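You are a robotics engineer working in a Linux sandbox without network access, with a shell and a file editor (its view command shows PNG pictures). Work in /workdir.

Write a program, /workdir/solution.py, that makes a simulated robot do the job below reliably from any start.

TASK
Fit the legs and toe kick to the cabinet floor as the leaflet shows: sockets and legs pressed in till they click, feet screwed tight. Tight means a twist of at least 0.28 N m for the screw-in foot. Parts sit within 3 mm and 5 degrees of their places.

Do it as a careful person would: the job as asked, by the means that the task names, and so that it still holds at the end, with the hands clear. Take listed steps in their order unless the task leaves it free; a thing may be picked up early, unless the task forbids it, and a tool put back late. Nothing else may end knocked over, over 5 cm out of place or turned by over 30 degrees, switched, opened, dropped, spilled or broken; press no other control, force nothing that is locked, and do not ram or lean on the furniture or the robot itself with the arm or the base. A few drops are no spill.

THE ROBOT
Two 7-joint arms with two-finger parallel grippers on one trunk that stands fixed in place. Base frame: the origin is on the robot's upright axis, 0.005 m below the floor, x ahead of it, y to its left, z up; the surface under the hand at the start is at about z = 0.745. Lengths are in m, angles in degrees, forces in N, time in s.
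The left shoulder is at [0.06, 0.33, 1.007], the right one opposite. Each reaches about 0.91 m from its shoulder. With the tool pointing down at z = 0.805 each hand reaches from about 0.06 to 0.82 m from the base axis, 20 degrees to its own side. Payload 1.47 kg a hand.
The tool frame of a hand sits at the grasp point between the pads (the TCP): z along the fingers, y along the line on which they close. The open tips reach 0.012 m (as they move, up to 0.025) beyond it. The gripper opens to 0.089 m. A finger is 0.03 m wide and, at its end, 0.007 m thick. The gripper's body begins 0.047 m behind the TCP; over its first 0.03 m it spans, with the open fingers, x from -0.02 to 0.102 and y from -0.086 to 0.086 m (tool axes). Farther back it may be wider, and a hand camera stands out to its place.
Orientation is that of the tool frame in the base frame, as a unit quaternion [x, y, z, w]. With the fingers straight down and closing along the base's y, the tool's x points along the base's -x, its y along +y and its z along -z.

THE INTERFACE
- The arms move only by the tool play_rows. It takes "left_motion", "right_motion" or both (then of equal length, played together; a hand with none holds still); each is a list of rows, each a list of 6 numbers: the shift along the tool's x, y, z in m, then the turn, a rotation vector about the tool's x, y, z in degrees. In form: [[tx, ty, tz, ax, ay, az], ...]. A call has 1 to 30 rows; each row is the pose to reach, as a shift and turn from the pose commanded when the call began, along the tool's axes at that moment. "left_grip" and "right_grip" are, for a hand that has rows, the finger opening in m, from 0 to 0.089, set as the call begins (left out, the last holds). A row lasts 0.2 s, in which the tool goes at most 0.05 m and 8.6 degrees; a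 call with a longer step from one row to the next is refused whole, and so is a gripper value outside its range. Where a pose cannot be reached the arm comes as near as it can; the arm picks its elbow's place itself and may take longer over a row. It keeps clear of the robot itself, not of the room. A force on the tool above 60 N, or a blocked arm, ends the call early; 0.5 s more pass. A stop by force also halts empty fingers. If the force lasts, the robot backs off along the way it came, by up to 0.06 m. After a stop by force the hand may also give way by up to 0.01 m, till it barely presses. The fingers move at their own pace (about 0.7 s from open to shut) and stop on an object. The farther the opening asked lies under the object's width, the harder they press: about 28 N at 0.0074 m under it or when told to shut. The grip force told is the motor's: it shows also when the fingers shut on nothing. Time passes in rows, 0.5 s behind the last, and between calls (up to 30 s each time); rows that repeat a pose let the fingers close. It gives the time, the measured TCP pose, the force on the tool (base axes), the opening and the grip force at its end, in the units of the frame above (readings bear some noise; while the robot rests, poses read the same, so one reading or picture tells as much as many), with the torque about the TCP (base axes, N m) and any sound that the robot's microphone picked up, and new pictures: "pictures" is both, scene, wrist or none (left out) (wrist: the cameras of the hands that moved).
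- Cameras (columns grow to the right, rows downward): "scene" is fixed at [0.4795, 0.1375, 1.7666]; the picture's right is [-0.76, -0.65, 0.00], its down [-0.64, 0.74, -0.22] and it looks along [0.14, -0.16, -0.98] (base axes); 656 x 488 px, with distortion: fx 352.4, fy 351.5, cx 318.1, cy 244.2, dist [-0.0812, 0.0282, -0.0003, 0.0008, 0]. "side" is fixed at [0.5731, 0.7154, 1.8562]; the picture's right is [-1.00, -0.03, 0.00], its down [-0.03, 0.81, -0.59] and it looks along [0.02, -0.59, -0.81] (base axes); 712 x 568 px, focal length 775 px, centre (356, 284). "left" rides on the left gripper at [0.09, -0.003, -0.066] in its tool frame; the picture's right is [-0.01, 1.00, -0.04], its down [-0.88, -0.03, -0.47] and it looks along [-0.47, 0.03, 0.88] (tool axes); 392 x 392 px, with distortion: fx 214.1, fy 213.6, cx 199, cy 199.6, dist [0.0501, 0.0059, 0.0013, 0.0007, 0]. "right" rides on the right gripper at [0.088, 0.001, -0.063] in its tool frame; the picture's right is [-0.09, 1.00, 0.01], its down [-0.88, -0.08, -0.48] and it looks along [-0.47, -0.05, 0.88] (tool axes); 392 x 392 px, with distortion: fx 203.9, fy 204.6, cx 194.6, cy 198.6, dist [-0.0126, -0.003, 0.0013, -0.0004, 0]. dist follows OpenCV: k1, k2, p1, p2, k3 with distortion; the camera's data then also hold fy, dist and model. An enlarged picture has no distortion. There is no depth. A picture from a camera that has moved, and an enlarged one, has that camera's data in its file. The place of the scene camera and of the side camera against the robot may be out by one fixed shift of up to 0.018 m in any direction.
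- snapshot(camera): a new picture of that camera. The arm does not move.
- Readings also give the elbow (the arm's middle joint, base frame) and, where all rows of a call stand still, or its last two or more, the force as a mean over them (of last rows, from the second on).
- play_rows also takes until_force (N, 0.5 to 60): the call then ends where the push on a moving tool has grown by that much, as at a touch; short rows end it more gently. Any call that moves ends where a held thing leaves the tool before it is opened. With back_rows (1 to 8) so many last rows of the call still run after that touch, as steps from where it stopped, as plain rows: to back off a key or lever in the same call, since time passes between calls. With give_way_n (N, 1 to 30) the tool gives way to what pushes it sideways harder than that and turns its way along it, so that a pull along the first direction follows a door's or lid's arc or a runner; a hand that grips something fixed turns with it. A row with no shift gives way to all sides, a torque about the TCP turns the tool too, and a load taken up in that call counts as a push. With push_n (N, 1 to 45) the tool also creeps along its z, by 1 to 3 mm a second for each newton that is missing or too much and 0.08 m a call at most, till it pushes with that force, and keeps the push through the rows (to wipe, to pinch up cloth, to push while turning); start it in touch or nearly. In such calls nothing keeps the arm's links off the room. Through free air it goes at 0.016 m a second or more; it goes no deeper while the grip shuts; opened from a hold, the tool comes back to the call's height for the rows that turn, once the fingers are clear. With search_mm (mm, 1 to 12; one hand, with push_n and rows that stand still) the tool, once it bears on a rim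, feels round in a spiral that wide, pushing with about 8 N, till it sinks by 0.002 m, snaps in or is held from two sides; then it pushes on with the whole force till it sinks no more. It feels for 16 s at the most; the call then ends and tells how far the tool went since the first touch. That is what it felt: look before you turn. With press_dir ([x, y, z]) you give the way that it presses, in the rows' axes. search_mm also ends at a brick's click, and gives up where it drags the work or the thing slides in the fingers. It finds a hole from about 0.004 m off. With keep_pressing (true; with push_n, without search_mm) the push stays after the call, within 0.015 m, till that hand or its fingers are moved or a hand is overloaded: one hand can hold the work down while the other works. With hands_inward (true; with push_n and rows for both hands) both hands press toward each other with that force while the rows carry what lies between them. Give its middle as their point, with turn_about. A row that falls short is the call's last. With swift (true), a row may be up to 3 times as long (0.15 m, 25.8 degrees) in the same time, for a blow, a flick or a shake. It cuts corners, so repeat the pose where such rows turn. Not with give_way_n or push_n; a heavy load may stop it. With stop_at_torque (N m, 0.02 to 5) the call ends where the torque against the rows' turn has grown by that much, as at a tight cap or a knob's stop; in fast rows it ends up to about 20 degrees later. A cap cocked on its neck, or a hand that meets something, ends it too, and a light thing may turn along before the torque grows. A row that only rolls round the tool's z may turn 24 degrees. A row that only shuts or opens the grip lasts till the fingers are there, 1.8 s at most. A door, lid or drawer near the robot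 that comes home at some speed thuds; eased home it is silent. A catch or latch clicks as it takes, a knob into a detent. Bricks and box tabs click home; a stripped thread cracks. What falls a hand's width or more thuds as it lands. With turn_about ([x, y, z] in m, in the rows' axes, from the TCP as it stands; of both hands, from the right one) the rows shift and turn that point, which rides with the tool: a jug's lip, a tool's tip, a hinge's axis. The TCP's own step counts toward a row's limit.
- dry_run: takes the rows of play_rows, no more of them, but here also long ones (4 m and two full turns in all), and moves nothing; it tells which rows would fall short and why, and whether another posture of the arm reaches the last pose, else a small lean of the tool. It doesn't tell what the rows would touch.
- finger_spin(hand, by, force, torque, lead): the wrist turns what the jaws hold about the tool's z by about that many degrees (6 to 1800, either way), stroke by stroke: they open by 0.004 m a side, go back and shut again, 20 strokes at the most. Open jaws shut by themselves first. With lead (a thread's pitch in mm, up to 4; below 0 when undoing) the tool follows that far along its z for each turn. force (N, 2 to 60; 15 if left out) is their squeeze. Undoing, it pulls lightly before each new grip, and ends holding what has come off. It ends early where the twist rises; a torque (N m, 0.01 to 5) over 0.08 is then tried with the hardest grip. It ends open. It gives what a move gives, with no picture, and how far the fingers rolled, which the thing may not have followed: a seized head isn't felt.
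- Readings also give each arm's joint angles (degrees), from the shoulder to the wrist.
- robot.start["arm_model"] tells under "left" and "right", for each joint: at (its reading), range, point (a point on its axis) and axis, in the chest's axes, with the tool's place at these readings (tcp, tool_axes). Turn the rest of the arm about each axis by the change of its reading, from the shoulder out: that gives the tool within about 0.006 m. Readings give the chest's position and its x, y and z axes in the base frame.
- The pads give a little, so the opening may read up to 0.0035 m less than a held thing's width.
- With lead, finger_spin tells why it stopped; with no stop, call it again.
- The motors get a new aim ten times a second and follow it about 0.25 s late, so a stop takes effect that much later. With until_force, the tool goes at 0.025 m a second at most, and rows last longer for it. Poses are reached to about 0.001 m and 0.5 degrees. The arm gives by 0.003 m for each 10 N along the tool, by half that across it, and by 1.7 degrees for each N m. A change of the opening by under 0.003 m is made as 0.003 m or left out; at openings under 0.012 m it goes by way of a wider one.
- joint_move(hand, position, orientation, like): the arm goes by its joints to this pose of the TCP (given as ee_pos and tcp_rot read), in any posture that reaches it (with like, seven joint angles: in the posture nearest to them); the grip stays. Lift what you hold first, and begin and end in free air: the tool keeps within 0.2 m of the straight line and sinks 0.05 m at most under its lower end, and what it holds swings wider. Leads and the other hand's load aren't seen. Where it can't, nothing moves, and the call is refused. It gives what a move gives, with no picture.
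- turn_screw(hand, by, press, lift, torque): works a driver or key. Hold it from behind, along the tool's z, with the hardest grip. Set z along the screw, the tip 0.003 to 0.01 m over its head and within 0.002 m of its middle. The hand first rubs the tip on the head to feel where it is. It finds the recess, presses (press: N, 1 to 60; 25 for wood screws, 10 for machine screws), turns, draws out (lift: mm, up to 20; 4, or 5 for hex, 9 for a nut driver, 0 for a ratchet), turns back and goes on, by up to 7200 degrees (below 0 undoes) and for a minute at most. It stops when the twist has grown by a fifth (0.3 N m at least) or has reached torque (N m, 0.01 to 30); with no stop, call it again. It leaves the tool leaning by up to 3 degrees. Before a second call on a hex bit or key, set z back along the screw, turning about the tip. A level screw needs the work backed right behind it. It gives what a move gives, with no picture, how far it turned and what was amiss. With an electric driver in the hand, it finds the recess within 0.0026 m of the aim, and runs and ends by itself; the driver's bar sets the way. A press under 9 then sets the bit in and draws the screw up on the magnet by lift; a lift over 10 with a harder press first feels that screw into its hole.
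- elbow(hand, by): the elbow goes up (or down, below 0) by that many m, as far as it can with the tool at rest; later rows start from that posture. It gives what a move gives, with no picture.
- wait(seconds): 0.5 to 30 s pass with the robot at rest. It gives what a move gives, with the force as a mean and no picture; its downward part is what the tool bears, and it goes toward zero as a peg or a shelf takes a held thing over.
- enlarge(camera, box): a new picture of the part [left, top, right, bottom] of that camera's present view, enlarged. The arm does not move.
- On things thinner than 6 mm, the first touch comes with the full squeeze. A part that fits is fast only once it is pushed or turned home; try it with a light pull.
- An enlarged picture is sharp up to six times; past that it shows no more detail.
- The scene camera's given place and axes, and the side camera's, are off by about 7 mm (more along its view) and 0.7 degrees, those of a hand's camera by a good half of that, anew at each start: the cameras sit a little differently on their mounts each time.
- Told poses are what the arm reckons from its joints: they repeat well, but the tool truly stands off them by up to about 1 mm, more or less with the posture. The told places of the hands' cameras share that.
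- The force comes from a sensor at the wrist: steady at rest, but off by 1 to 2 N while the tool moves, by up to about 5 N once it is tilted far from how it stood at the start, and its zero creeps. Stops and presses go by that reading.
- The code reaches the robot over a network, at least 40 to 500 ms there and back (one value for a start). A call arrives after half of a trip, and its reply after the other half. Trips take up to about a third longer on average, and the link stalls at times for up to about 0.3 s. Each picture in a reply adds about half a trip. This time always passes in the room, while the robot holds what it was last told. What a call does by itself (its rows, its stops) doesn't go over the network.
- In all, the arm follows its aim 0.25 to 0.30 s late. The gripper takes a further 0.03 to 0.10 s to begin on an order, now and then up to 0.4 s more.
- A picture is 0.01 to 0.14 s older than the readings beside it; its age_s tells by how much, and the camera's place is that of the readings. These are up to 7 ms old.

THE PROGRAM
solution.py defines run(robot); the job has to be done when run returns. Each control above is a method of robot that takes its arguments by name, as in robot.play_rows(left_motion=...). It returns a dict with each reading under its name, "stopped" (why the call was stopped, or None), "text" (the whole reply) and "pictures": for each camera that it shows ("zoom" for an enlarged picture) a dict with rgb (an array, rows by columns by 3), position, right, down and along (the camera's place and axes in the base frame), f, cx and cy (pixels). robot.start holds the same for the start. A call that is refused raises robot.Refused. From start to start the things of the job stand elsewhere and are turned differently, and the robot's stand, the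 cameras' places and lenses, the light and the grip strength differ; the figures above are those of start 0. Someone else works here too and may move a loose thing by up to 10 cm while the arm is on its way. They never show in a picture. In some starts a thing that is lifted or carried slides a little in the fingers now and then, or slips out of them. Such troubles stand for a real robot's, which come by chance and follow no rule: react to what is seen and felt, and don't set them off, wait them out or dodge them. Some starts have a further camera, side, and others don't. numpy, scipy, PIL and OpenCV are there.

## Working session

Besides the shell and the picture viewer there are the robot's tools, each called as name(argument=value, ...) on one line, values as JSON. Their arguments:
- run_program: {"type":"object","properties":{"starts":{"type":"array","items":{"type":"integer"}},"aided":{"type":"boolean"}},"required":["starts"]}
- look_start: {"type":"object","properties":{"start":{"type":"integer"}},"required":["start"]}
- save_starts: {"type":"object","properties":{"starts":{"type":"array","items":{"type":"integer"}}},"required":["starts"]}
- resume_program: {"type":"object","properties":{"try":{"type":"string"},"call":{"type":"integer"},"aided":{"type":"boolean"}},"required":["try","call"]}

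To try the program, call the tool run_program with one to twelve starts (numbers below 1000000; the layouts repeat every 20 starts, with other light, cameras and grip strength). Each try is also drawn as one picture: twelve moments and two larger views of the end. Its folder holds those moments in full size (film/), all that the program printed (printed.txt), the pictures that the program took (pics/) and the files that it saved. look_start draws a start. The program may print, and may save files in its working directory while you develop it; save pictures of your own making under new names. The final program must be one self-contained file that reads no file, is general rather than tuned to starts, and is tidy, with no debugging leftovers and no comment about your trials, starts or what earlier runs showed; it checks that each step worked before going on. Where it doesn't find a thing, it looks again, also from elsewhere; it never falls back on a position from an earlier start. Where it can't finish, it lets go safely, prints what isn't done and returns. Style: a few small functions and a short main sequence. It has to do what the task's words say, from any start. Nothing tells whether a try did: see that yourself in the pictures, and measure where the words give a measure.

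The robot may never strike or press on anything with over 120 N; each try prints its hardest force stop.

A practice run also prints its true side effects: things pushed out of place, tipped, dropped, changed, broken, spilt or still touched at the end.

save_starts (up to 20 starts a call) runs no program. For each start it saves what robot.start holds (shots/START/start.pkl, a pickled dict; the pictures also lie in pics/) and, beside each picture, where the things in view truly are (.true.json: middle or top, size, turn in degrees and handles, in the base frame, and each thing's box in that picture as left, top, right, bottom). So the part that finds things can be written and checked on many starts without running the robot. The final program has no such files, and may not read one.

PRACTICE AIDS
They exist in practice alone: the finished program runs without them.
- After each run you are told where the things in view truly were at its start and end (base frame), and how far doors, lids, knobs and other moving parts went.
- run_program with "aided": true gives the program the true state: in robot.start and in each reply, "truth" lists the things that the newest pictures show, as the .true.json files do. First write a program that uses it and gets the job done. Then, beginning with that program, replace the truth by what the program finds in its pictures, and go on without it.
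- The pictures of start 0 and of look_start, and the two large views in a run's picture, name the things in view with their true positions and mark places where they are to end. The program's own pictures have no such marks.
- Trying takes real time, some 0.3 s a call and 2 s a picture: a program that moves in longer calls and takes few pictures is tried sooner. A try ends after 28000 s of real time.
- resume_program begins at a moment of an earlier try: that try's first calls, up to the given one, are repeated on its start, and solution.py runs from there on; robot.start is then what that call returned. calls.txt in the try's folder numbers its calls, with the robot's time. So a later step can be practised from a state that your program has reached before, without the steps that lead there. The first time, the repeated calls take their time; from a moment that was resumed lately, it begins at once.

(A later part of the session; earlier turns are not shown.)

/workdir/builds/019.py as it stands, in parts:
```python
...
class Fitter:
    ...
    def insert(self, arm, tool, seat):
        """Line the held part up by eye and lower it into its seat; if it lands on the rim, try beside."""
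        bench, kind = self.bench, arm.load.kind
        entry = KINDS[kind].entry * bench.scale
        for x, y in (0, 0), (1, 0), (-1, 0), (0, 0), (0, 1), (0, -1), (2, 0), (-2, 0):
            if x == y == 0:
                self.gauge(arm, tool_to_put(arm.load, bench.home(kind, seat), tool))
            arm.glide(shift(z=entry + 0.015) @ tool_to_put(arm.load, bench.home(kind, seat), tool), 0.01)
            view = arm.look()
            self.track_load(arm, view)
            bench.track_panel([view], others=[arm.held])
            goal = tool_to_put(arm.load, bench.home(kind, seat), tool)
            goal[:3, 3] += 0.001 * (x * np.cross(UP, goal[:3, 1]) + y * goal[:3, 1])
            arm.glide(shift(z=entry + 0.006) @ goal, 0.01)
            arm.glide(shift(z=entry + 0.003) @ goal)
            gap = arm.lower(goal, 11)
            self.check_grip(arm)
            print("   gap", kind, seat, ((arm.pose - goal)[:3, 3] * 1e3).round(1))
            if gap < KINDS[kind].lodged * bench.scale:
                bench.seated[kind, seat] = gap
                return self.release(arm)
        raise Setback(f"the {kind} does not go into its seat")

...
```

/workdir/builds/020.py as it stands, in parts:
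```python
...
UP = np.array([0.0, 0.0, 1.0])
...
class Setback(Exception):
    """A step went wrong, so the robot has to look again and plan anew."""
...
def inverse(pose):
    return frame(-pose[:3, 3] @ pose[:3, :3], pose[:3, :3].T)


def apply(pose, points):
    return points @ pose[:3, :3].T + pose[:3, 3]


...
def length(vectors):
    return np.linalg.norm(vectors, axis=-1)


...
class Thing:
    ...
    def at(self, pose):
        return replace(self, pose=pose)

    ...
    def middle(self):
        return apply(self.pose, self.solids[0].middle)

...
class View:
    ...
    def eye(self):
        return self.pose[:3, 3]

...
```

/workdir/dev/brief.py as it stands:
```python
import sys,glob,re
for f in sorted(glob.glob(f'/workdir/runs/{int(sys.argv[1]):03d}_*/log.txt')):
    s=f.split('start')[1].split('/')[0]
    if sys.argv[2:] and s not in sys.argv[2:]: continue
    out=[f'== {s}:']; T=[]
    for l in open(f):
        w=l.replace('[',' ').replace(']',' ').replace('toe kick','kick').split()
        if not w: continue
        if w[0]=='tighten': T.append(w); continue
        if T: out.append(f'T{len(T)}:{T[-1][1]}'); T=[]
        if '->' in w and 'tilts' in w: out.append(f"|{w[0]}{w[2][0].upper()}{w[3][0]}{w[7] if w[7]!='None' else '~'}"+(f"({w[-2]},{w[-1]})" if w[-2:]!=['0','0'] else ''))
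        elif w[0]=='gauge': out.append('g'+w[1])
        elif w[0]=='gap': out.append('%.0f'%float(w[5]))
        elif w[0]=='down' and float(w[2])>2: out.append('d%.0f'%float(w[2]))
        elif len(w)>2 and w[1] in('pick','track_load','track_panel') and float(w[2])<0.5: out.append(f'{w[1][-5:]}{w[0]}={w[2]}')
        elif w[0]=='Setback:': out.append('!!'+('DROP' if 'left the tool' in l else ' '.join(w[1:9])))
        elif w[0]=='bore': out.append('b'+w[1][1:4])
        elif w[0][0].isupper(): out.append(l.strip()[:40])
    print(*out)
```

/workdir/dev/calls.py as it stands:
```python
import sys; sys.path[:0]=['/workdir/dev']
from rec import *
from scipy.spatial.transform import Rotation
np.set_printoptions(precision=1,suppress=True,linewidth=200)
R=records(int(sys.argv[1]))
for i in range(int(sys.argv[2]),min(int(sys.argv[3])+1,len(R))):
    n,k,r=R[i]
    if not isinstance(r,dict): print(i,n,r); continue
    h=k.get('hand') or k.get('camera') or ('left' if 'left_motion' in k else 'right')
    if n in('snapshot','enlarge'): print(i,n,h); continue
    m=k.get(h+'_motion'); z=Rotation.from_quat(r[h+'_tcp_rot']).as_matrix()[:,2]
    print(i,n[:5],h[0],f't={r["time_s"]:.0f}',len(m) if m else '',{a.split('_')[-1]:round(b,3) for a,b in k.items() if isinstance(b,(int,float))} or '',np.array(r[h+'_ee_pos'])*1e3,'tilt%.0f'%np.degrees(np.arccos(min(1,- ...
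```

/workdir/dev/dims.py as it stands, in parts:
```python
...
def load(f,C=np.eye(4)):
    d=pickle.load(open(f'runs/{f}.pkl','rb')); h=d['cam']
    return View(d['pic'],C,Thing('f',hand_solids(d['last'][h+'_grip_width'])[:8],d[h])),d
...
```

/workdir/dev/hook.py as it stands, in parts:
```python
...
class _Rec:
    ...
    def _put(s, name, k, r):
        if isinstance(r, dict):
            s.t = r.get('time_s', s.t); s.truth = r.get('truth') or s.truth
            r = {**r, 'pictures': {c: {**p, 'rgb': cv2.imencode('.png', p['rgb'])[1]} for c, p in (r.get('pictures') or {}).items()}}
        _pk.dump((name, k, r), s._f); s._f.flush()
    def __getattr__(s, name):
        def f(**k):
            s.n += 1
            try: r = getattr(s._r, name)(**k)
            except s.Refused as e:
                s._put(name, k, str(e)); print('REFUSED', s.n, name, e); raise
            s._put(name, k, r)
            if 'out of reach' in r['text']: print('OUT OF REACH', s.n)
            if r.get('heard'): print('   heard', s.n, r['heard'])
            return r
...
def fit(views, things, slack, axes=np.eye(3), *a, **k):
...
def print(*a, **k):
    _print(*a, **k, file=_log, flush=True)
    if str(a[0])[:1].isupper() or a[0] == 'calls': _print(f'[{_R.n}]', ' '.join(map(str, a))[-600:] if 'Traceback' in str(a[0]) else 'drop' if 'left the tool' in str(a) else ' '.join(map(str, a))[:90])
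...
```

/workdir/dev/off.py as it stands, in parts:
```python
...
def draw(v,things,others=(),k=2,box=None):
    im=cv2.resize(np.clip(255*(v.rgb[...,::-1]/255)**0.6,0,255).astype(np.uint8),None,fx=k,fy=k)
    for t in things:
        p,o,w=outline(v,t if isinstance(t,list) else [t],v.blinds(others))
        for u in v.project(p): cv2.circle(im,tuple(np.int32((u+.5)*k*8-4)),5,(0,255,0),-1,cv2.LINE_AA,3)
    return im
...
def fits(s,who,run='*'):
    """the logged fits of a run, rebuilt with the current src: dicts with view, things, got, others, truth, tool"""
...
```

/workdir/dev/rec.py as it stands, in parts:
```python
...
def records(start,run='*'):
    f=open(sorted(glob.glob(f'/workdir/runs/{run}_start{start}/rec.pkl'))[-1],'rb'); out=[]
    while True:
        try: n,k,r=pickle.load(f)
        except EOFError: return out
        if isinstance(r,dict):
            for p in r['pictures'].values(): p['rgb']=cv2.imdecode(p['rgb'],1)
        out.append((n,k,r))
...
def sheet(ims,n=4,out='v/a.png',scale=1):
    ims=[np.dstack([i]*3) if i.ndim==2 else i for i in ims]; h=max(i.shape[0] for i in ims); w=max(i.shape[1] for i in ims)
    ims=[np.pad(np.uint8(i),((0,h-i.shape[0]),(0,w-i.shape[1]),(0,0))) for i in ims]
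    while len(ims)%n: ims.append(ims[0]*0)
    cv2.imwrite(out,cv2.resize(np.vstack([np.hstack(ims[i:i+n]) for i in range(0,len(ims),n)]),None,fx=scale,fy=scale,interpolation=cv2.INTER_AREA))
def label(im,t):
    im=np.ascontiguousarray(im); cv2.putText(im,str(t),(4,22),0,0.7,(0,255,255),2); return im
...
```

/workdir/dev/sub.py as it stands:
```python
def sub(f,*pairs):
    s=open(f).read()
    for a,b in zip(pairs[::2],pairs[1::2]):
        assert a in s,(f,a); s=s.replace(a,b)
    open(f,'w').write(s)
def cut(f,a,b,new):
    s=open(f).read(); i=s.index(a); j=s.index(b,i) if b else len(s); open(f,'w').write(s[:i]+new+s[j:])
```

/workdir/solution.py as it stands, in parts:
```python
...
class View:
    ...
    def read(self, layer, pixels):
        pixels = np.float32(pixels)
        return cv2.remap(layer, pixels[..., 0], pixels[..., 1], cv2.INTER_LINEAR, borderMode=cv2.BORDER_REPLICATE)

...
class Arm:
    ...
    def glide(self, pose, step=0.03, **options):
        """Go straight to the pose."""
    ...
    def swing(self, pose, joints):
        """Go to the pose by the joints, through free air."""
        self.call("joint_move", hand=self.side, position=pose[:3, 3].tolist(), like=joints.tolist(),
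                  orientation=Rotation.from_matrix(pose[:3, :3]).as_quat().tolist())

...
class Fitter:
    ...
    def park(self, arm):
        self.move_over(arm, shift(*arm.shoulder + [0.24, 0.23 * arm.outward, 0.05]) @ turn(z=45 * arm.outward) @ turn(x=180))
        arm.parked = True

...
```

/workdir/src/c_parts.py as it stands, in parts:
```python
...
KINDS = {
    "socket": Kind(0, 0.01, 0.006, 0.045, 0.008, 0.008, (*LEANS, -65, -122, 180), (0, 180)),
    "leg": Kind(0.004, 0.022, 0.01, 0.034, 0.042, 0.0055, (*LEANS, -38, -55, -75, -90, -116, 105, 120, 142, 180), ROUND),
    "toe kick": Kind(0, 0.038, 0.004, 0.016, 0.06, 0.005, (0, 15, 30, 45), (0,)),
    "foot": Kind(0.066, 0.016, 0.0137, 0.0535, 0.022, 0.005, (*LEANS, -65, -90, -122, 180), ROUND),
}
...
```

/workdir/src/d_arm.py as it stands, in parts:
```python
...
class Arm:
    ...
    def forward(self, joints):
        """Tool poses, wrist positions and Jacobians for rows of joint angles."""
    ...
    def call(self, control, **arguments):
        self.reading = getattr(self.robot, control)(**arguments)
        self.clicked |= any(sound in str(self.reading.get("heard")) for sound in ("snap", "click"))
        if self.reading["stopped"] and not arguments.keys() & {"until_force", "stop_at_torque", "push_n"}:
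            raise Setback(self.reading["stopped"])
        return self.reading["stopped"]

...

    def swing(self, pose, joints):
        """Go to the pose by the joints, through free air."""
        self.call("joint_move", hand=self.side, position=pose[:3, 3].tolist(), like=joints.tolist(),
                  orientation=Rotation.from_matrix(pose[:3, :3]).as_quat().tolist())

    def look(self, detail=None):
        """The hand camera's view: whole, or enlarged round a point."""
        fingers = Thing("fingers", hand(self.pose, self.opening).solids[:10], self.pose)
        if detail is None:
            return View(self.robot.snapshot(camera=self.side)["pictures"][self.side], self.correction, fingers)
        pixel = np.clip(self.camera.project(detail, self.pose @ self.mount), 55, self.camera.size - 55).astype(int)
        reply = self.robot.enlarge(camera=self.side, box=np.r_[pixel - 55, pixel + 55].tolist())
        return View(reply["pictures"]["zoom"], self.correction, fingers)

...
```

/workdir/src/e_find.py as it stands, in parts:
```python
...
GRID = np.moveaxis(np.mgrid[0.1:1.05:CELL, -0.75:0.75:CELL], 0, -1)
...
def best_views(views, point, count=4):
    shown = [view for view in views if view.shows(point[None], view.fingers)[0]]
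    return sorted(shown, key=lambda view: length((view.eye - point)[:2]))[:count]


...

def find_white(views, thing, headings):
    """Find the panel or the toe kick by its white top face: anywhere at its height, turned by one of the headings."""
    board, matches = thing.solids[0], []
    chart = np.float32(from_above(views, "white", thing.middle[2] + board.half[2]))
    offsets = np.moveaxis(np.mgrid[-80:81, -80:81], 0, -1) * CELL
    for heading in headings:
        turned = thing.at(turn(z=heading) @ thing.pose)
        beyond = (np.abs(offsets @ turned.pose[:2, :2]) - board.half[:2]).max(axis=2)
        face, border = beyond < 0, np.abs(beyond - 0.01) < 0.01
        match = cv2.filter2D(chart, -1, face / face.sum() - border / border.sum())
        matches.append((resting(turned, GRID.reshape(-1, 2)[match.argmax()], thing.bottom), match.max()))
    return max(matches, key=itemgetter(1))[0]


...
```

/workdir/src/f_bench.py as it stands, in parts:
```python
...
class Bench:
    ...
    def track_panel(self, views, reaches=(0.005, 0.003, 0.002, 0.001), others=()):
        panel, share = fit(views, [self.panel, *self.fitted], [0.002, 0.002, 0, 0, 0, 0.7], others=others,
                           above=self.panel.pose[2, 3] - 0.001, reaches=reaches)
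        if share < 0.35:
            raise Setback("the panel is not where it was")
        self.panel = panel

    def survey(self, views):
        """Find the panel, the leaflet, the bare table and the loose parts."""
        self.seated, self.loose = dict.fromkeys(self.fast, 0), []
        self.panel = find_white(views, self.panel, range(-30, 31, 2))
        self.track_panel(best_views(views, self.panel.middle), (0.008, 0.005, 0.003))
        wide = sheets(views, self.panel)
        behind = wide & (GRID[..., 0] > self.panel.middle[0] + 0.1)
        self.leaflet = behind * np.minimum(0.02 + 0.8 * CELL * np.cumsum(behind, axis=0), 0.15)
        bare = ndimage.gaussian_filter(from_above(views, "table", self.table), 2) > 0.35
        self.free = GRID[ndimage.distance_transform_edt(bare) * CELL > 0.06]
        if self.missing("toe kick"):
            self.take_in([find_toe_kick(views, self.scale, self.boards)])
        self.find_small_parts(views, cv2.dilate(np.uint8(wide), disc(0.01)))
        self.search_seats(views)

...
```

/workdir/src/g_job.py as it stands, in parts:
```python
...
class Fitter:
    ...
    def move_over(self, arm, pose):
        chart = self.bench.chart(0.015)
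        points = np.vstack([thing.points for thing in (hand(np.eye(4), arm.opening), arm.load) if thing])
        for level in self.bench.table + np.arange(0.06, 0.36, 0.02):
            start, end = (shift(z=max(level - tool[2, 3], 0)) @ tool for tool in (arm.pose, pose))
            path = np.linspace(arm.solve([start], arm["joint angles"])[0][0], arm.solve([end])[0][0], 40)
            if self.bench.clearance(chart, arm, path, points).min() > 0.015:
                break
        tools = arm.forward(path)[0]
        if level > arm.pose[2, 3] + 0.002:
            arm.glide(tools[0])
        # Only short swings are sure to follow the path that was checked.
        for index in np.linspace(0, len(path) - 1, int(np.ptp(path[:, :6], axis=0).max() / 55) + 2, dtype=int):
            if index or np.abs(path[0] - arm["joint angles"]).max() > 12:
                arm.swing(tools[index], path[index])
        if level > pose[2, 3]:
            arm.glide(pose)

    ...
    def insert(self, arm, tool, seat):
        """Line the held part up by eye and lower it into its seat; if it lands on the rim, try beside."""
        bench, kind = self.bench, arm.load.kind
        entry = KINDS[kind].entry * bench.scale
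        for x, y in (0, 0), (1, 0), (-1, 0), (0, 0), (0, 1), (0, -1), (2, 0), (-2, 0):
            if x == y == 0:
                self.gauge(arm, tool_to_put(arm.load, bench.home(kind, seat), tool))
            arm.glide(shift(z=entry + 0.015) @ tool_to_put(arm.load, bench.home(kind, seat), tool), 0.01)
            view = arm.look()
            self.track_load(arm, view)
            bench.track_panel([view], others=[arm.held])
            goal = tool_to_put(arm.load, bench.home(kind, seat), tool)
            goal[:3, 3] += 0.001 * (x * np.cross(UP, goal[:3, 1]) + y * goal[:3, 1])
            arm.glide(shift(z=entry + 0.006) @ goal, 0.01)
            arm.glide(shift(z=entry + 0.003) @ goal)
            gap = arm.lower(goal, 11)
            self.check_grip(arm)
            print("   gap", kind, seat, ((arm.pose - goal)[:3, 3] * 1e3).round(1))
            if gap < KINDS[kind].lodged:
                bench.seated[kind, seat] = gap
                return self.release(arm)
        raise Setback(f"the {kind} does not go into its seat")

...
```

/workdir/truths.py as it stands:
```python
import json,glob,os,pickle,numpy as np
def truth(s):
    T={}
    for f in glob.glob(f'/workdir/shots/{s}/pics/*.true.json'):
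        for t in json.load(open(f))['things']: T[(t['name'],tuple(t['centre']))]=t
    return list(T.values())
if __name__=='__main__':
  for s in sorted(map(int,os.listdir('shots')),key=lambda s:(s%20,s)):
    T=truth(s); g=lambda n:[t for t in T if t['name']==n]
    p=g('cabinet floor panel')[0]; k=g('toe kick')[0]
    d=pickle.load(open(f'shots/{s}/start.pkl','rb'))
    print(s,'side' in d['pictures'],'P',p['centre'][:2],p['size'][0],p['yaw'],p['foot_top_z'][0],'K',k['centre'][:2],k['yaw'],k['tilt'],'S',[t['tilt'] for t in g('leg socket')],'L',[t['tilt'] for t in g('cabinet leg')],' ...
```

```bash
cd /workdir
python3 dev/brief.py 20 23 31 33 34 35 22 | sed 's/|[0-9]*[LR]s[0-9] g[-0-9.]* [0-9] //g'; python3 dev/slides.py 20 | head -20
```

```text
== 22: b.02 b.02 b.26 b.26 |116Rs1 !!DROP b.27 b.26 b.02 b.03 9 1 |194Ls3 !!DROP b.26 b.02 b.26 b.02 |268Rl1(47,45) g0.8 1 |296Rl3(52,38) g-0.2 1 |325Rl0(52,38) g0.8 1 |353Rl2(52,38) g0.4 1 |384Rk0 g-0.8 0 |399Lf3 g-0.3 _load414=0.47 11 T10:1.31 |448Rf1 g-1.4 _load462=0.46 10 T8:0.77 |494Lf0(15,15) g2.4 !!the foot has slid in the fingers and |546Lf0(15,15) g-1.2 10 T9:0.82 |598Lf2(11,65) g0.4 10 T8:1.22 All parts are fitted.
== 23: b.01 b.27 b.05 b.40 |66Rs2 d6 g-3.6 8 8 1 |99Ls0 g-0.5 _load112=0.40 panel112=0.46 2 |121Ls3 g-0.1 _load135=0.47 1 |144Ls1 g-0.5 _load157=0.44 9 _load162=0.46 9 _load167=0.47 8 g-0.2 _load175=0.45 9 _load180=0.44 7 12 3 |199Rl~ |215Ll2(52,38) g-0.8 _load230=0.44 1 |243Rl1(52,38) g-0.1 2 |272Rl3 g-1.2 1 |298Rl0 g-0.7 1 |322Rk0 g-0.8 1 |339Rf1 g-0.9 14 T7:0.64 |387Lf3 g-1.8 _load401=0.33 14 T8:0.73 |436Rf0 g0.4 14 T8:0.74 |486Rf2(15,15) g6.5 !!the foot has slid in the fingers and |532Lf2(15,15) g1.7 !!the foot has slid in the fingers and |580Lf2(15,15) g-1.0 _load593=0.35 14 T9:0.75 All parts are fitted.
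== 31: b.02 b.31 b.16 b.48 |66Rs2 g-0.4 10 10 2 |141Ls1(15,15) g-0.9 2 |167Rl1(45,45) pick173=0.05 !!the leg is not where it was b.33 b.17 b.18 b.16 |210Rl1(47,45) g0.2 2 |237Rl3(45,45) g0.6 1 |265Rl0 g-1.6 1 |291Rl2 g-2.8 2 |317Lk0 g-0.9 _load333=0.49 -0 |337Lf3 g-2.4 _load350=0.49 12 T8:0.69 |382Lf1 g-3.1 _load395=0.40 12 T8:0.72 |427Lf0 g-3.2 _load441=0.37 12 T9:0.87 |474Rf2 g-3.7 _load489=0.49 12 T8:0.85 All parts are fitted.
== 33: b.02 b.44 b.23 b.48 |132Ls2(15,15) g-0.1 10 11 1 |170Ll~(33,15) d18 d8 d8 d6 !!the leg is not properly in the hand b.12 b.23 b.22 b.42 |235Rl~ |248Rl1(52,38) g-0.2 2 |278Rl3(47,45) g0.6 1 |308Rl0 g-0.1 1 |334Rl2 g-0.7 1 |360Lk0 g0.4 -0 |380Lf3 g-1.0 _load394=0.42 11 T10:0.86 |427Lf1 g-1.1 11 T9:0.61 |472Lf0 g-0.8 12 T9:0.74 |517Rf2 g-1.6 _load532=0.42 12 T10:0.72 All parts are fitted.
== 34: b.02 b.06 b.23 b.29 |106Ls3(15,15) g-0.9 1 |134Rs1(29,15) g-1.0 2 |165Rl~ |179Rl~ |192Rl1(45,45) REFUSED 204 joint_move it found no way t !!it found no way there; nothing moved b.24 b.25 b.02 b.45 |253Rl1(45,45) REFUSED 265 joint_move it found no way t !!it found no way there; nothing moved b.01 b.24 b.24 b.35 |311Rl1(45,45) REFUSED 322 joint_move it found no way t !!it found no way there; nothing moved b.24 b.01 b.23 b.27 |371Rl0(45,45) g0.0 1 |401Rl1(52,38) g0.3 1 |432Rl3(52,38) g0.3 1 |461Rl2 g21.3 2 |486Lk0 g-0.4 0 |507Lf3 g-0.7 11 T9:0.67 |554Lf1 g-0.3 _load567=0.45 12 T8:0.65 |599Lf0 g-0.3 11 T15:0.74 |652Rf2 g3.7 !!the foot has slid in the fingers and panel700=0.10 !!the panel is not where it was OUT OF REACH 723 OUT OF REACH 724 !!a pose is out of reach OUT OF REACH 726 OUT OF REACH 748 OUT OF REACH 749 !!a pose is out of reach OUT OF REACH 751 Not done: foot 3
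== 35: b.05 b.01 b.24 b.15 |134Rs3(15,15) g-1.0 1 |163Rl~(15,15) |178Rl1(52,38) g-0.2 1 |206Rl3(47,45) g0.7 1 |232Rl0(52,38) g0.1 1 |261Rl2 g-0.2 2 |287Rk0 g-0.1 0 |303Rf1 g-0.8 12 T7:0.74 |348Lf3 g0.4 _load363=0.44 12 T10:0.63 |397Lf0 g-2.2 _load411=0.29 !!the foot has twisted in the hand |447Lf0 g-0.5 12 T7:0.7 |492Rf2 g-4.3 _load506=0.27 !!the foot has twisted in the hand |538Rf2 g-0.8 _load553=0.43 12 T7:0.73 All parts are fitted.
20_22 507 join  foot [ 0.5 -0.7 -2.8] tilt 0 3 turning
20_23 183 play 11 socket [ 0.5 -0.2 -0. ] tilt 0 7 
20_23 193 play 11 socket [-0.5 -0.1 -0.2] tilt 6 3 
20_23 227 join  leg [1.2 2.3 0.1] tilt 90 1 turning
20_23 496 play  foot [-0.6  0.4 -6.4] tilt 0 1 
20_23 543 join  foot [-1.5  0.2 -2.5] tilt 11 1 turning
20_34 469 play  leg [ -0.3  -0.3 -21.9] tilt 0 1 
20_34 665 join  foot [ 1.1 -0.4 -3.7] tilt 0 0 
20_36 264 join  leg [-1.7 -0.8 -2.3] tilt 0 1 
20_36 294 join  kick [-0.2  0.1 -5.1] tilt 0 0 
20_36 442 play  foot [-0.8  0.6  1.5] tilt 1 4 
20_38 316 join  kick [-0.   0.1 -4.2] tilt 1 0 
20_39 408 join  foot [-0.1 -0.2  1.7] tilt 0 3 
20_39 409 join  foot [1.1 1.7 1.4] tilt 3 5 
20_39 415 play 11 foot [-0.1  0.6 -0.4] tilt 5 0 
349 grips
```

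```bash
cd /workdir && python3 dev/calls.py 34 200 206 j | cut -c1-150;  python3 dev/calls.py 34 262 266 j | cut -c1-150; python3 dev/calls.py 34 380 384 j | cut -c1-150; echo; python3 dev/calls.py 34 675 680 j | cut -c1-150; python3 dev/calls.py 34 720 726 j | cut -c1-150; sed -n '/^\[652/,$p' runs/020_start34/log.txt | cut -c1-130 | head -24
```

```text
200 play_ r t=414 11 {'force': 6} [521.4  56.6 798.9] tilt45 F [-0.4  0.9 -0.3] w47.6   [ 42  33   6 129  26 -29 -16]
201 play_ r t=416 1 {'grip': 0.0} [521.6  56.4 798.9] tilt45 F [-0.5  0.8 -0.3] w34.8   [ 42  33   6 129  26 -29 -16]
202 play_ r t=417 2  [521.5  56.3 829.2] tilt45 F [-0.4  1.  -0.7] w34.8   [ 44  28   4 130  29 -25 -18]
203 play_ r t=419 5  [521.4  56.3 927.3] tilt45 F [-0.4  1.  -0.7] w34.8   [ 78  16 -31 128  46  -8 -29]
204 joint_move it found no way there; nothing moved
205 joint r t=421   [521.   58.9 839.4] tilt45 F [-0.3  0.5  0.1] w34.8   [ 48  26  -1 130  25 -22 -14]
206 play_ r t=425 16 {'force': 4} [520.9  58.2 799. ] tilt45 F [-0.8  0.7  0.2] w34.8  hand): the force on the tool changed by as mu [ 45  33   2 129 
262 play_ r t=539 2  [521.9  57.2 828.6] tilt45 F [-0.7  1.  -0.7] w34.1   [ 39  29   9 129  32 -26 -22]
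263 play_ r t=540 4  [522.8  57.4 908.5] tilt45 F [-0.5  0.9 -0.5] w34.1   [ 61  17 -12 128  48 -12 -34]
264 joint r t=542   [521.7  57.  907.9] tilt45 F [-0.4  0.5 -0.8] w34.1   [ 45  19   8 120  80 -16 -68]
265 joint_move it found no way there; nothing moved
266 joint r t=544   [537.4  47.3 880. ] tilt46 F [-0.7  0.6  0. ] w34.1   [ 47  22   3 126  51 -19 -39]
380 play_ r t=786 2  [522.5  56.8 828.5] tilt45 F [-0.9  0.5 -0.7] w34.1   [ 40  28   8 130  29 -26 -20]
381 play_ r t=788 3  [522.7  56.9 889.4] tilt45 F [-0.3  0.4 -0.9] w34.1   [ 51  19  -3 130  38 -16 -26]
382 joint r t=789   [522.4  57.1 887.8] tilt45 F [-0.8  0.7 -0.5] w34.1   [ 43  20   8 127  51 -18 -40]
383 joint r t=791   [541.6 165.6 869.6] tilt37 F [-1.7  0.9 -0.4] w34.1   [38 35  4 94 48 33 10]
384 joint r t=793   [510.  147.  906.1] tilt45 F [-1.3  0.1  0.4] w34.1   [32 51  0 59 43 86 65]

675 play_ r t=1350 1 {'grip': 0.081} [ 606.7 -362.6  856.3] tilt0 F [ 0.  -0.5 -0.2] w81.3   [ -3  22   0 108   0  50  -4]
676 play_ r t=1352 4  [ 606.3 -362.7  916.4] tilt0 F [ 0.1 -0.2 -0.4] w81.3   [ -3  17   0 104   0  59  -4]
677 play_ r t=1353 1 {'grip': 0.089} [ 606.3 -362.7  916.2] tilt0 F [ 0.1 -0.3 -0.4] w88.8   [ -3  17   0 104   0  59  -4]
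678 joint r t=1354   [ 556.7  -35.1 1005.3] tilt28 F [-0.1  0.2 -0.1] w88.8   [ 26   2   5 119  -1  31   2]
679 snapshot right
680 joint r t=1357   [ 554.4 -263.3 1005.3] tilt28 F [ 0.   0.2 -0.5] w88.8   [  8 -13   0 135  -2  30   2]
720 play_ l t=1416 3  [ 299.6  559.8 1088.8] tilt0 F [-0.2  0.2  0.2] w88.8   [-42 -28  -1 124   0  85   2]
721 joint l t=1418   [ 657.8  558.2 1123. ] tilt23 F [-0.4  0.3  0.2] w88.8   [-20  14  -1  82   0  61   1]
722 joint l t=1420   [ 920.1  281.7 1042.9] tilt48 F [-1.7  0.5  0.2] w88.8   [ 3 59  1 38 -2 36  1]
723 play_ l t=1421 8  [ 924.6  282.1 1041.5] tilt48 F [-1.5  0.7  0.3] w88.8   [ 3 63  1 30 -1 39  1]
724 play_ l t=1422 8  [ 924.6  282.1 1041.7] tilt48 F [-1.3  0.8  0.3] w88.8   [ 3 65  1 26 -2 41  1]
725 play_ l t=1422 1 {'grip': 0.089} [ 924.6  282.2 1041.5] tilt48 F [-1.3  0.8  0.2] w88.8   [ 3 65  1 26 -2 41  1]
726 play_ l t=1423 4  [ 923.1  282.1 1048.4] tilt48 F [-1.3  0.7  0.3] w88.8   [ 3 65  1 25 -2 42  1]
[652 t=1306] right foot [ 0.6068 -0.3628] -> 2 tilts 0 0
   658 pick 0.73 3.1 0.6 -0.0 0.0 0.0 -0.5
   down 0 -0.7
   gauge 3.7 [-0.1  0.   0.2]
Setback: the foot has slid in the fingers and may be askew
   700 track_panel 0.10 4.3 2.1 0.0 0.0 0.0 -0.8
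Setback: the panel is not where it was
OUT OF REACH 723
OUT OF REACH 724
Setback: a pose is out of reach
OUT OF REACH 726
OUT OF REACH 748
OUT OF REACH 749
Setback: a pose is out of reach
OUT OF REACH 751
Not done: foot 3
calls 755 sim 1467.8 real 1744 cpu 196
```

```bash
cd /workdir && cat > dev/t10.py <<'E'
import sys; sys.path[:0]=['dev']
from off import *
class Rb: pass
for s,run,ns in ((34,'020',(204,265,322,383)),(28,'019',(274,))):
    R=records(s,run); rb=Rb(); rb.start=R[0][2]
    for n in ns:
        k=R[n][1]; h=k['hand']; a=Arm(rb,h); j0=np.array(R[n-1][2][h+'_joint angles']); j1=np.array(k['like']); T,W,_=a.forward(np.linspace(j0,j1,9))
        print(s,n,j0.round(),j1.round(),np.round(k['position'],3),'z',(T[:,2,3]*1e3).round(),'next',np.round(R[n+1][1].get('like',0)))
print(R[0][2]['arm_model']['right']['range'])
E
python3 dev/t10.py | cut -c1-260
```

```text
34 204 [ 78.  16. -31. 128.  46.  -8. -29.] [  48.   19.    4.  108.  123.  -17. -112.] [0.521 0.056 0.928] z [927. 934. 939. 941. 941. 939. 935. 931. 928.] next [ 47.  26.  -0. 130.  27. -23. -15.]
34 265 [ 45.  19.   8. 120.  80. -16. -68.] [ 31.  27.   5. 102.  61.  35. -13.] [0.558 0.11  0.91 ] z [908. 906. 905. 905. 906. 906. 907. 909. 910.] next [ 46.  22.   4. 126.  52. -20. -41.]
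34 322 [ 48.  19.   5. 118.  88. -15. -75.] [ 50.  18.   2. 117.  43.   8. -75.] [0.473 0.161 0.926] z [908. 914. 920. 925. 928. 929. 929. 928. 926.] next [ 48.  23.   3. 124.  57. -19. -44.]
34 383 [ 43.  20.   8. 127.  51. -18. -40.] [38. 35.  4. 94. 47. 33. 11.] [0.542 0.165 0.87 ] z [888. 880. 875. 871. 868. 867. 867. 868. 870.] next [32. 51.  0. 59. 43. 86. 65.]
28 274 [-38.  12.  36. 131. -34.  -6.  21.] [ 11.  30.  -3.  83. -97.  31.  90.] [ 0.831 -0.273  1.083] z [ 944.  949.  954.  960.  970.  986. 1009. 1041. 1083.] next [ -1.  28.   0. 132. -15. -25.   7.]
[[-175.0, 175.0], [-116.0, 118.0], [-175.0, 175.0], [-3.0, 181.0], [-175.0, 175.0], [-95.0, 178.0], [-175.0, 175.0]]
```

```bash
cd /workdir && cat > dev/x_swing.py <<'E'

def _run(robot):
    f=Fitter(robot); a=f.arms[0]; f.park(f.arms[1])
    def go(j):
        j=np.array(j,float)
        try: a.swing(a.forward(j[None])[0][0],j); return round(float(np.abs(a['joint angles']-j).max()))
        except robot.Refused as e: return 'X'
    home=[40,15,0,110,20,60,0]; low=[43,20,8,127,51,-18,-40]; end=[32,40,0,59,43,86,65]
    for A,B in (([45,19,8,120,80,-16,-68],[31,27,5,102,61,35,-13]),([48,19,5,118,88,-15,-75],[50,18,2,117,43,8,-75]),([78,16,-31,128,46,-8,-29],[48,19,4,108,123,-17,-112])):
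        out=[]
        for way in 'direct','small','end','rows':
            o=[go(home),go(low),go(A)]
            if way=='direct': o+=['>',go(B)]
            if way=='small': o+=['>']+[go(j) for j in np.linspace(A,B,6)[1:]]
            if way=='end': o+=['>',go(end)]
            if way=='rows':
                try: a.glide(a.forward(np.array([B],float))[0][0]); o+=['>',a['joint angles'].round()]
                except Setback: o+=['short']
            _print(way,*o)
E
cat src/*.py dev/hook.py dev/x_swing.py | sed "s/print('REFUSED', s.n, name, e); //" > solution.py
```

```text
(no output)
```

run_program(starts=[34], aided=true)

```text
start 34: the program ran to its end; ended at 124 s after 62 calls; force stops 0; side effects: none; picture: runs/021_start34/film.png
truly, at the start (base frame, m): cabinet floor panel middle [0.469, 0.07, 0.758], turned -87.0 degrees; toe kick middle [0.664, 0.075, 0.814], turned -90.0 degrees; leg socket middle [0.553, 0.405, 0.779], turned 79.0 degrees; leg socket middle [0.531, 0.3, 0.779], turned 79.0 degrees; leg socket middle [0.355, 0.429, 0.767], turned -133.0 degrees; leg socket middle [0.364, 0.33, 0.767], turned -117.0 degrees; cabinet leg middle [0.582, -0.163, 0.793], turned 160.0 degrees; cabinet leg middle [0.49, -0.345, 0.766], turned 88.0 degrees; cabinet leg middle [0.732, -0.153, 0.766], turned -82.0 degrees; cabinet leg middle [0.747, -0.255, 0.766], turned 165.0 degrees; screw-in foot middle [0.419, -0.151, 0.774], turned 6.0 degrees; screw-in foot middle [0.413, -0.244, 0.774], turned -16.0 degrees; screw-in foot middle [0.51, -0.157, 0.774], turned -45.0 degrees; screw-in foot middle [0.608, -0.362, 0.768], turned 73.0 degrees; leg socket parts board middle [0.496, 0.362, 0.76], turned -101.0 degrees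; leg parts board middle [0.517, -0.204, 0.76], turned -94.0 degrees
truly, at the end (base frame, m): cabinet floor panel middle [0.469, 0.07, 0.758], turned -87.0 degrees; toe kick middle [0.664, 0.075, 0.814], turned -90.0 degrees; leg socket middle [0.553, 0.405, 0.779], turned 79.0 degrees; leg socket middle [0.531, 0.3, 0.779], turned 79.0 degrees; leg socket middle [0.355, 0.429, 0.767], turned -133.0 degrees; leg socket middle [0.364, 0.33, 0.767], turned -117.0 degrees; cabinet leg middle [0.582, -0.163, 0.793], turned 160.0 degrees; cabinet leg middle [0.49, -0.345, 0.766], turned 88.0 degrees; cabinet leg middle [0.732, -0.153, 0.766], turned -82.0 degrees; cabinet leg middle [0.747, -0.255, 0.766], turned 165.0 degrees; screw-in foot middle [0.419, -0.151, 0.774], turned 6.0 degrees; screw-in foot middle [0.413, -0.244, 0.774], turned -16.0 degrees; screw-in foot middle [0.51, -0.157, 0.774], turned -45.0 degrees; screw-in foot middle [0.608, -0.362, 0.768], turned 73.0 degrees; toe kick parts board middle [0.68, 0.075, 0.767], turned -90.0 degrees; leg parts board middle [0.517, -0.204, 0.76], turned -94.0 degrees
direct 4 1 2 > 0
small 0 3 4 > 4 1 1 2 0
end 0 1 6 > 2
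rows 1 3 3 > [ 51.  28. -20. 101.  72.  43. -17.]
direct 2 0 3 > 1
small 1 1 6 > 4 0 2 1 2
end 4 1 4 > 1
rows 2 1 5 > [ 63.  18. -12. 116.  53.  11. -82.]
direct 2 2 2 > 5
small 3 0 1 > 3 11 4 2 8
end 3 1 4 > 1
rows 1 3 3 > [ 79.  15. -32. 129.  43.  -7. -26.]
[62] calls 62 sim 124.0 real 91 cpu 1
```

```bash
cd /workdir && sed -i 's/f=Fitter(robot); a=f.arms\[0\]; f.park(f.arms\[1\])/robot.start={**_pk.loads(_S),**{k:v for k,v in robot.start.items() if k!="pictures"}}; f=Fitter(robot); a=f.arms[0]; _print(a.opening)/; s/_print(way,\*o)/_print(way,*o,a.opening)/' dev/x_swing.py && python3 - <<'E'
import pickle,glob
import numpy as np
S=pickle.load(open('shots/34/start.pkl','rb')); S['pictures']={k:{**{a:(b.tolist() if hasattr(b,'tolist') else b) for a,b in p.items() if a!='rgb'},'rgb':np.ones((20,20,3),np.uint8)} for k,p in S['pictures'].items() if k in('left','right')}
s=''.join(open(f).read() for f in sorted(glob.glob('src/*.py'))+['dev/hook.py','dev/x_swing.py']).replace("print('REFUSED', s.n, name, e); ","")
open('solution.py','w').write(s+f'\n_S={pickle.dumps(S)!r}\n')
E
```

```text
(no output)
```

resume_program(try="020_start34", call=203, aided=true)

```text
start 34: the program ran to its end; ended at 510 s after 60 calls; force stops 0; side effects: legs leg3 is still touched; picture: runs/022_start34/film.png
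truly, at the start (base frame, m): cabinet floor panel middle [0.469, 0.07, 0.758], turned -87.0 degrees; toe kick middle [0.664, 0.075, 0.814], turned -90.0 degrees; leg socket middle [0.553, 0.405, 0.779], turned 79.0 degrees; leg socket middle [0.531, 0.3, 0.779], turned 79.0 degrees; leg socket middle [0.355, 0.429, 0.767], turned -133.0 degrees; leg socket middle [0.364, 0.33, 0.767], turned -117.0 degrees; cabinet leg middle [0.582, -0.163, 0.793], turned 160.0 degrees; cabinet leg middle [0.49, -0.345, 0.766], turned 88.0 degrees; cabinet leg middle [0.732, -0.153, 0.766], turned -82.0 degrees; cabinet leg middle [0.747, -0.255, 0.766], turned 165.0 degrees; screw-in foot middle [0.419, -0.151, 0.774], turned 6.0 degrees; screw-in foot middle [0.413, -0.244, 0.774], turned -16.0 degrees; screw-in foot middle [0.51, -0.157, 0.774], turned -45.0 degrees; screw-in foot middle [0.608, -0.362, 0.768], turned 73.0 degrees; leg socket parts board middle [0.496, 0.362, 0.76], turned -101.0 degrees; leg parts board middle [0.517, -0.204, 0.76], turned -94.0 degrees
truly, at the end (base frame, m): cabinet floor panel middle [0.466, 0.071, 0.758], turned -87.0 degrees; toe kick middle [0.664, 0.075, 0.814], turned -90.0 degrees; leg socket middle [0.379, 0.158, 0.775], turned -87.0 degrees; leg socket middle [0.503, 0.164, 0.775], turned -88.0 degrees; leg socket middle [0.388, -0.024, 0.775], turned 93.0 degrees; leg socket middle [0.512, -0.017, 0.775], turned -88.0 degrees; cabinet leg middle [0.582, -0.163, 0.793], turned 160.0 degrees; cabinet leg middle [0.49, -0.345, 0.766], turned 88.0 degrees; cabinet leg middle [0.546, 0.077, 0.915], turned -54.0 degrees; cabinet leg middle [0.719, -0.337, 0.766], turned 93.0 degrees; screw-in foot middle [0.419, -0.151, 0.774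], turned 6.0 degrees; screw-in foot middle [0.413, -0.244, 0.774], turned -16.0 degrees; screw-in foot middle [0.51, -0.157, 0.774], turned -45.0 degrees; screw-in foot middle [0.608, -0.362, 0.768], turned 73.0 degrees; toe kick parts board middle [0.68, 0.075, 0.767], turned -90.0 degrees; leg parts board middle [0.517, -0.204, 0.76], turned -94.0 degrees
0.0348
direct 2 2 2 > X 0.0348
small X 2 2 > 3 0 1 3 1 0.0348
end 1 2 3 > X 0.0348
rows X 0 2 > [ 52.  29. -21. 101.  73.  43. -18.] 0.0348
direct 0 1 4 > X 0.0345
small X 2 2 > 2 3 1 2 0 0.0345
end 2 4 2 > X 0.0345
rows X 2 5 > [ 62.  19. -11. 116.  52.  11. -81.] 0.0345
direct 1 1 3 > X 0.0345
small 0 3 2 > 1 17 8 4 9 0.0345
end X 2 1 > 1 0.0345
rows 1 2 2 > [ 77.  15. -30. 129.  45.  -8. -29.] 0.0345
[60] calls 60 sim 510.2 real 115 cpu 1
```

```bash
cd /workdir && python3 - <<'E'
import sys; sys.path[:0]=['dev']
from sub import *
cut('src/d_arm.py','    def swing(','    def look(','''    def swing(self, joints, halvings=3):
        """Go to these joint angles through free air; in shorter stages if that is refused."""
        pose = self.forward(joints[None])[0][0]
        try:
            self.call("joint_move", hand=self.side, position=pose[:3, 3].tolist(), like=joints.tolist(),
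                      orientation=Rotation.from_matrix(pose[:3, :3]).as_quat().tolist())
        except self.robot.Refused:
            if not halvings:
                raise
            for stage in (self["joint angles"] + joints) / 2, joints:
                self.swing(stage, halvings - 1)

''')
sub('src/g_job.py','arm.swing(tools[index], path[index])','arm.swing(path[index])','''        tools = arm.forward(path)[0]
''','','arm.glide(tools[0])','arm.glide(arm.forward(path)[0][0])','if gap < KINDS[kind].lodged:','if gap < KINDS[kind].lodged * bench.scale:')
sub('src/c_parts.py','0.0137','0.0147')
sub('src/f_bench.py','''        self.panel = find_white(views, self.panel, range(-30, 31, 2))
        self.track_panel(best_views(views, self.panel.middle), (0.008, 0.005, 0.003))
''','''        self.refind_panel(views)
''','''    def survey(self''','''    def refind_panel(self, views):
        """Where the panel was, or else where something white of its size lies close by."""
        found = find_white(views, self.panel, range(-30, 31, 2), within=0.12)
        moves = np.eye(4), found.pose @ inverse(self.panel.pose)
        panel, share = max((fit(best_views(views, self.panel.middle), [thing.at(move @ thing.pose) for thing in (self.panel, *self.fitted)],
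                                [0.004, 0.004, 0, 0, 0, 2], above=self.panel.pose[2, 3] - 0.001, reaches=(0.012, 0.008, 0.005, 0.003))
                            for move in moves), key=itemgetter(1))
        if share < 0.35:
            raise Setback("the panel is not to be seen")
        self.panel = panel

    def survey(self''')
sub('src/e_find.py','def find_white(views, thing, headings):','def find_white(views, thing, headings, within=np.inf):',
'''border / border.sum())
''','''border / border.sum())
        match *= length(GRID - thing.middle[:2]) < within
''')
E
cat > dev/acc.py <<'E'
import sys; sys.path[:0]=['dev']
from off import *
# error of the logged fits against the truth, mm, in tool axes (x,y) and base z
N={'socket':'leg socket','leg':'cabinet leg','foot':'screw-in foot','toe kick':'toe kick','panel':'cabinet floor panel'}; C={'socket':(0,0,.008),'leg':(0,0,.039),'foot':(0,0,.019),'toe kick':(0,.0132,.042),'panel':(0,0,-.009)}
def err(x,th):
    c=apply(th.pose,np.array(C[th.kind])*x['scale']); T=[t for t in x['truth'] if t['name']==N[th.kind]]
    if not T: return '?'
    t=min(T,key=lambda t:length(t['centre']-c)); ac=x['tool'][:3,1]; e=(c-t['centre'])@np.c_[np.cross(UP,ac),ac,UP]*1e3
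    dy=(np.degrees(np.arctan2(th.pose[1,0],th.pose[0,0]))-t['yaw']+90)%180-90
    return '%.1f %.1f %.1f'%tuple(e)+(' y%.1f'%dy if th.kind in('socket','panel','toe kick') else '')+(' t%.0f/%d'%(th.tilt,t['tilt']) if t['tilt'] or th.tilt>1 else '')
if __name__=='__main__':
    s=int(sys.argv[1])
    for x in fits(s,['pick','track_load','track_panel'],sys.argv[4] if sys.argv[4:] else '*'):
        if int(sys.argv[2])<=x['n']<=int(sys.argv[3]): print(x['n'],x['who'][-5:],x['got'].kind[:4],'prior',err(x,x['things'][0]),'| fit',err(x,x['got']))
E
python3 dev/acc.py 23 60 195 | head -50; python3 dev/moved.py 35 | cut -c1-300 | head -12
```

```text
71 pick sock prior -0.8 -0.3 -4.2 y-0.2 | fit -1.3 -1.1 -3.9 y0.8
80 _load sock prior -1.3 -1.3 -1.2 y0.5 | fit -0.3 -1.1 -1.2 y-0.1
80 panel pane prior -0.7 -0.8 -0.2 y-0.3 | fit 0.0 -0.7 -0.2 y-0.3
85 _load sock prior -0.9 -1.2 -0.6 y-0.5 | fit -0.1 -1.2 -0.6 y-0.4
85 panel pane prior 0.0 -0.7 -0.2 y-0.3 | fit 0.4 -0.8 -0.2 y-0.3
90 _load sock prior 0.4 -1.1 -0.4 y-0.4 t0/1 | fit -0.4 -1.1 -0.4 y-0.3 t0/1
90 panel pane prior 0.4 -0.8 -0.2 y-0.3 | fit -0.1 -0.7 -0.2 y-0.3
104 pick sock prior 1.3 0.5 -0.2 y0.2 | fit 1.8 1.6 -0.3 y0.4
112 _load sock prior 1.8 0.3 -0.8 y-0.2 t0/1 | fit 2.8 0.5 -0.8 y-1.5 t0/1
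112 panel pane prior -1.0 -0.3 -0.2 y-0.3 | fit 2.4 3.1 -0.2 y-0.6
124 pick sock prior 1.4 -0.1 -0.2 y-0.0 | fit 2.3 2.1 -0.2 y0.5
135 _load sock prior 2.4 0.5 -0.7 y0.2 t1/1 | fit 2.3 0.5 -0.7 y-0.3 t1/1
135 panel pane prior 2.4 1.0 -0.2 y-0.6 | fit 1.7 1.1 -0.2 y0.2
147 pick sock prior 2.1 0.1 -0.3 y-0.2 | fit 1.9 2.2 -0.4 y0.7
157 _load sock prior 2.5 0.5 -1.1 y-7.9 | fit 1.7 0.4 -1.1 y-4.3
157 panel pane prior 2.7 0.1 -0.2 y0.2 | fit 2.6 0.7 -0.2 y-0.1
162 _load sock prior 1.7 -0.0 -0.7 y-4.8 t0/1 | fit 2.3 -0.1 -0.7 y-2.6 t0/1
162 panel pane prior 2.7 0.5 -0.2 y-0.1 | fit 2.5 0.5 -0.2 y-0.1
167 _load sock prior 2.4 0.8 -0.5 y-2.9 t0/1 | fit 2.6 0.9 -0.5 y-2.5 t0/1
167 panel pane prior 2.5 0.4 -0.2 y-0.1 | fit 2.6 0.4 -0.2 y-0.1
175 _load sock prior 2.9 -0.1 -0.9 y-1.8 | fit 2.8 -0.0 -0.9 y-2.5
175 panel pane prior 2.7 1.4 -0.2 y-0.1 | fit 2.7 1.6 -0.2 y-0.0
180 _load sock prior 2.0 0.1 -0.8 y-2.8 | fit 2.4 0.1 -0.8 y-2.9
180 panel pane prior 2.7 1.6 -0.2 y-0.0 | fit 2.8 1.6 -0.2 y-0.0
185 _load sock prior 3.1 0.2 -0.9 y-4.2 t0/7 | fit 2.9 0.3 -0.9 y-2.1 t0/7
185 panel pane prior 2.8 1.6 -0.2 y-0.0 | fit 2.5 1.4 -0.2 y0.0
190 _load sock prior 3.3 0.4 -0.9 y-1.9 t0/6 | fit 3.2 0.6 -0.9 y-1.2 t0/6
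190 panel pane prior 2.6 1.3 -0.2 y0.0 | fit 2.6 1.3 -0.2 y0.0
35 cabinet floo 317-355: 8mm -2deg; cabinet floo 363-401: 16mm -6deg; cabinet floo 461-497: 4mm 0deg;
```

```bash
cd /workdir && cat > dev/show.py <<'E'
import sys; sys.path[:0]=['dev']
from off import *
ims=[]
for a in sys.argv[1:]:
    s,ns=a.split(':'); ns=list(map(int,ns.split(','))); F=[x for x in fits(int(s),['pick','track_load','track_panel']) if x['n'] in ns]
    for n in ns:
        X=[x for x in F if x['n']==n]; T=[[t.at(x['got'].pose@inverse(x['things'][0].pose)@t.pose) for t in x['things']] for x in X]
        ims.append(label(draw(X[0]['view'],T,k=1.3),f'{s}:{n}'))
sheet(ims,3)
E
rm -f v/a.png; python3 dev/show.py 23:112,157,80 35:411,506 31:441; python3 dev/calls.py 35 364 398 | cut -c1-125 | sed -n '1,22p;30,33p'; grep -A22 "363 track_panel" runs/020_start35/log.txt | grep -E "stroke|tighten" | awk '{printf "%s %s %s %s; ", $1,$2,($1=="stroke"?$3:""),($1=="stroke"?$4:"")}'
```

```text
364 play_ l t=803 3  [ 335.  -100.5  877.8] tilt0 F [0.2 0.3 0.1] w49.2  
365 play_ l t=804 2  [335.1 -99.4 875.4] tilt0 F [0.3 0.5 0.1] w49.2  
366 play_ l t=807 11 {'force': 11} [ 335.9 -101.2  869.1] tilt0 F [ 0.4 -0.9  0.3] w49.2  nd): the force on the tool changed 
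367 play_ l t=808 1 {'grip': 0.062} [ 335.8 -100.4  869. ] tilt0 F [0.3 0.5 0.3] w61.9  
368 play_ l t=810 2  [334.4 -99.4 870.4] tilt0 F [0.1 0.5 0.2] w61.9  
369 play_ l t=811 1 {'grip': 0.062} [334.4 -99.5 870.3] tilt0 F [0.1 0.5 0.2] w61.9  
370 play_ l t=814 8  [ 334.2 -100.   870.9] tilt0 F [0.1 0.5 0.3] w61.9  
371 play_ l t=816 1 {'grip': 0.0} [ 334.3 -100.   871.2] tilt0 F [0.2 0.5 0.2] w49.2  
372 play_ l t=823 30 {'torque': 0.12} [334.3 -99.8 868.1] tilt0 F [0.2 0.7 0.3] w49.2  
373 play_ l t=824 1 {'grip': 0.062} [334.3 -99.9 868.1] tilt0 F [0.2 0.5 0.3] w62.4  
374 play_ l t=828 14  [ 334.5 -100.2  868. ] tilt0 F [0.1 0.5 0.1] w62.4  
375 play_ l t=830 1 {'grip': 0.0} [ 334.3 -100.2  868.2] tilt0 F [0.3 0.5 0.2] w48.8  
376 play_ l t=839 30 {'torque': 0.12} [ 334.3 -100.1  864.8] tilt0 F [0.6 0.6 0.7] w48.8  
377 play_ l t=840 1 {'grip': 0.062} [ 334.3 -100.   864.8] tilt0 F [0.4 0.5 0.2] w62.4  
378 play_ l t=844 14  [334.  -99.8 864.6] tilt0 F [0.5 0.5 0.1] w62.4  
379 play_ l t=846 1 {'grip': 0.0} [ 334.5 -100.   864.8] tilt0 F [0.3 0.4 0. ] w49.2  
380 play_ l t=854 30 {'torque': 0.12} [334.3 -99.9 861.7] tilt0 F [0.6 0.4 0.4] w49.2  
381 play_ l t=856 1 {'grip': 0.062} [334.3 -99.9 861.7] tilt0 F [0.3 0.5 0.3] w62.8  
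382 play_ l t=860 14  [334.2 -99.6 861.6] tilt0 F [0.4 0.5 0.2] w62.8  
383 play_ l t=862 1 {'grip': 0.0} [334.3 -99.6 861.6] tilt0 F [0.4 0.6 0.1] w48.4  
384 play_ l t=867 30 {'torque': 0.12} [ 334.  -100.1  859.7] tilt0 F [0.1 0.  0.3] w48.4  and): the torque grew by the amount
385 play_ l t=869 4 {'n': 20, 'pressing': 1} [ 336.1 -102.9  859.6] tilt1 F [-2.7  4.6 20.8] w48.8  
393 play_ l t=881 3 {'n': 20, 'pressing': 1} [ 337.  -103.9  859.3] tilt1 F [ 0.1  0.7 18.4] w48.8  
394 play_ l t=883 3 {'n': 20, 'pressing': 1} [ 337.9 -104.5  859.5] tilt1 F [ 0.4 -0.6 19.2] w48.8  
395 play_ l t=884 3 {'n': 20, 'pressing': 1} [ 338.  -104.4  859.3] tilt1 F [ 0.5  0.3 19.4] w48.8  
396 play_ l t=886 1 {'grip': 0.062} [ 334.  -100.1  844.7] tilt0 F [0.5 0.4 0.2] w62.4  
stroke 150 8.6 0.01; stroke 155 5.4 0.01; stroke 155 2.1 0.02; stroke 15 0.3 -0.17; tighten 0.17  ; tighten 0.2  ; tighten 0.21  ; tighten 0.24  ; tighten 0.27  ; tighten 0.26  ; tighten 0.23  ; tighten 0.5  ; tighten 0.51  ; tighten 0.63  ; 
```

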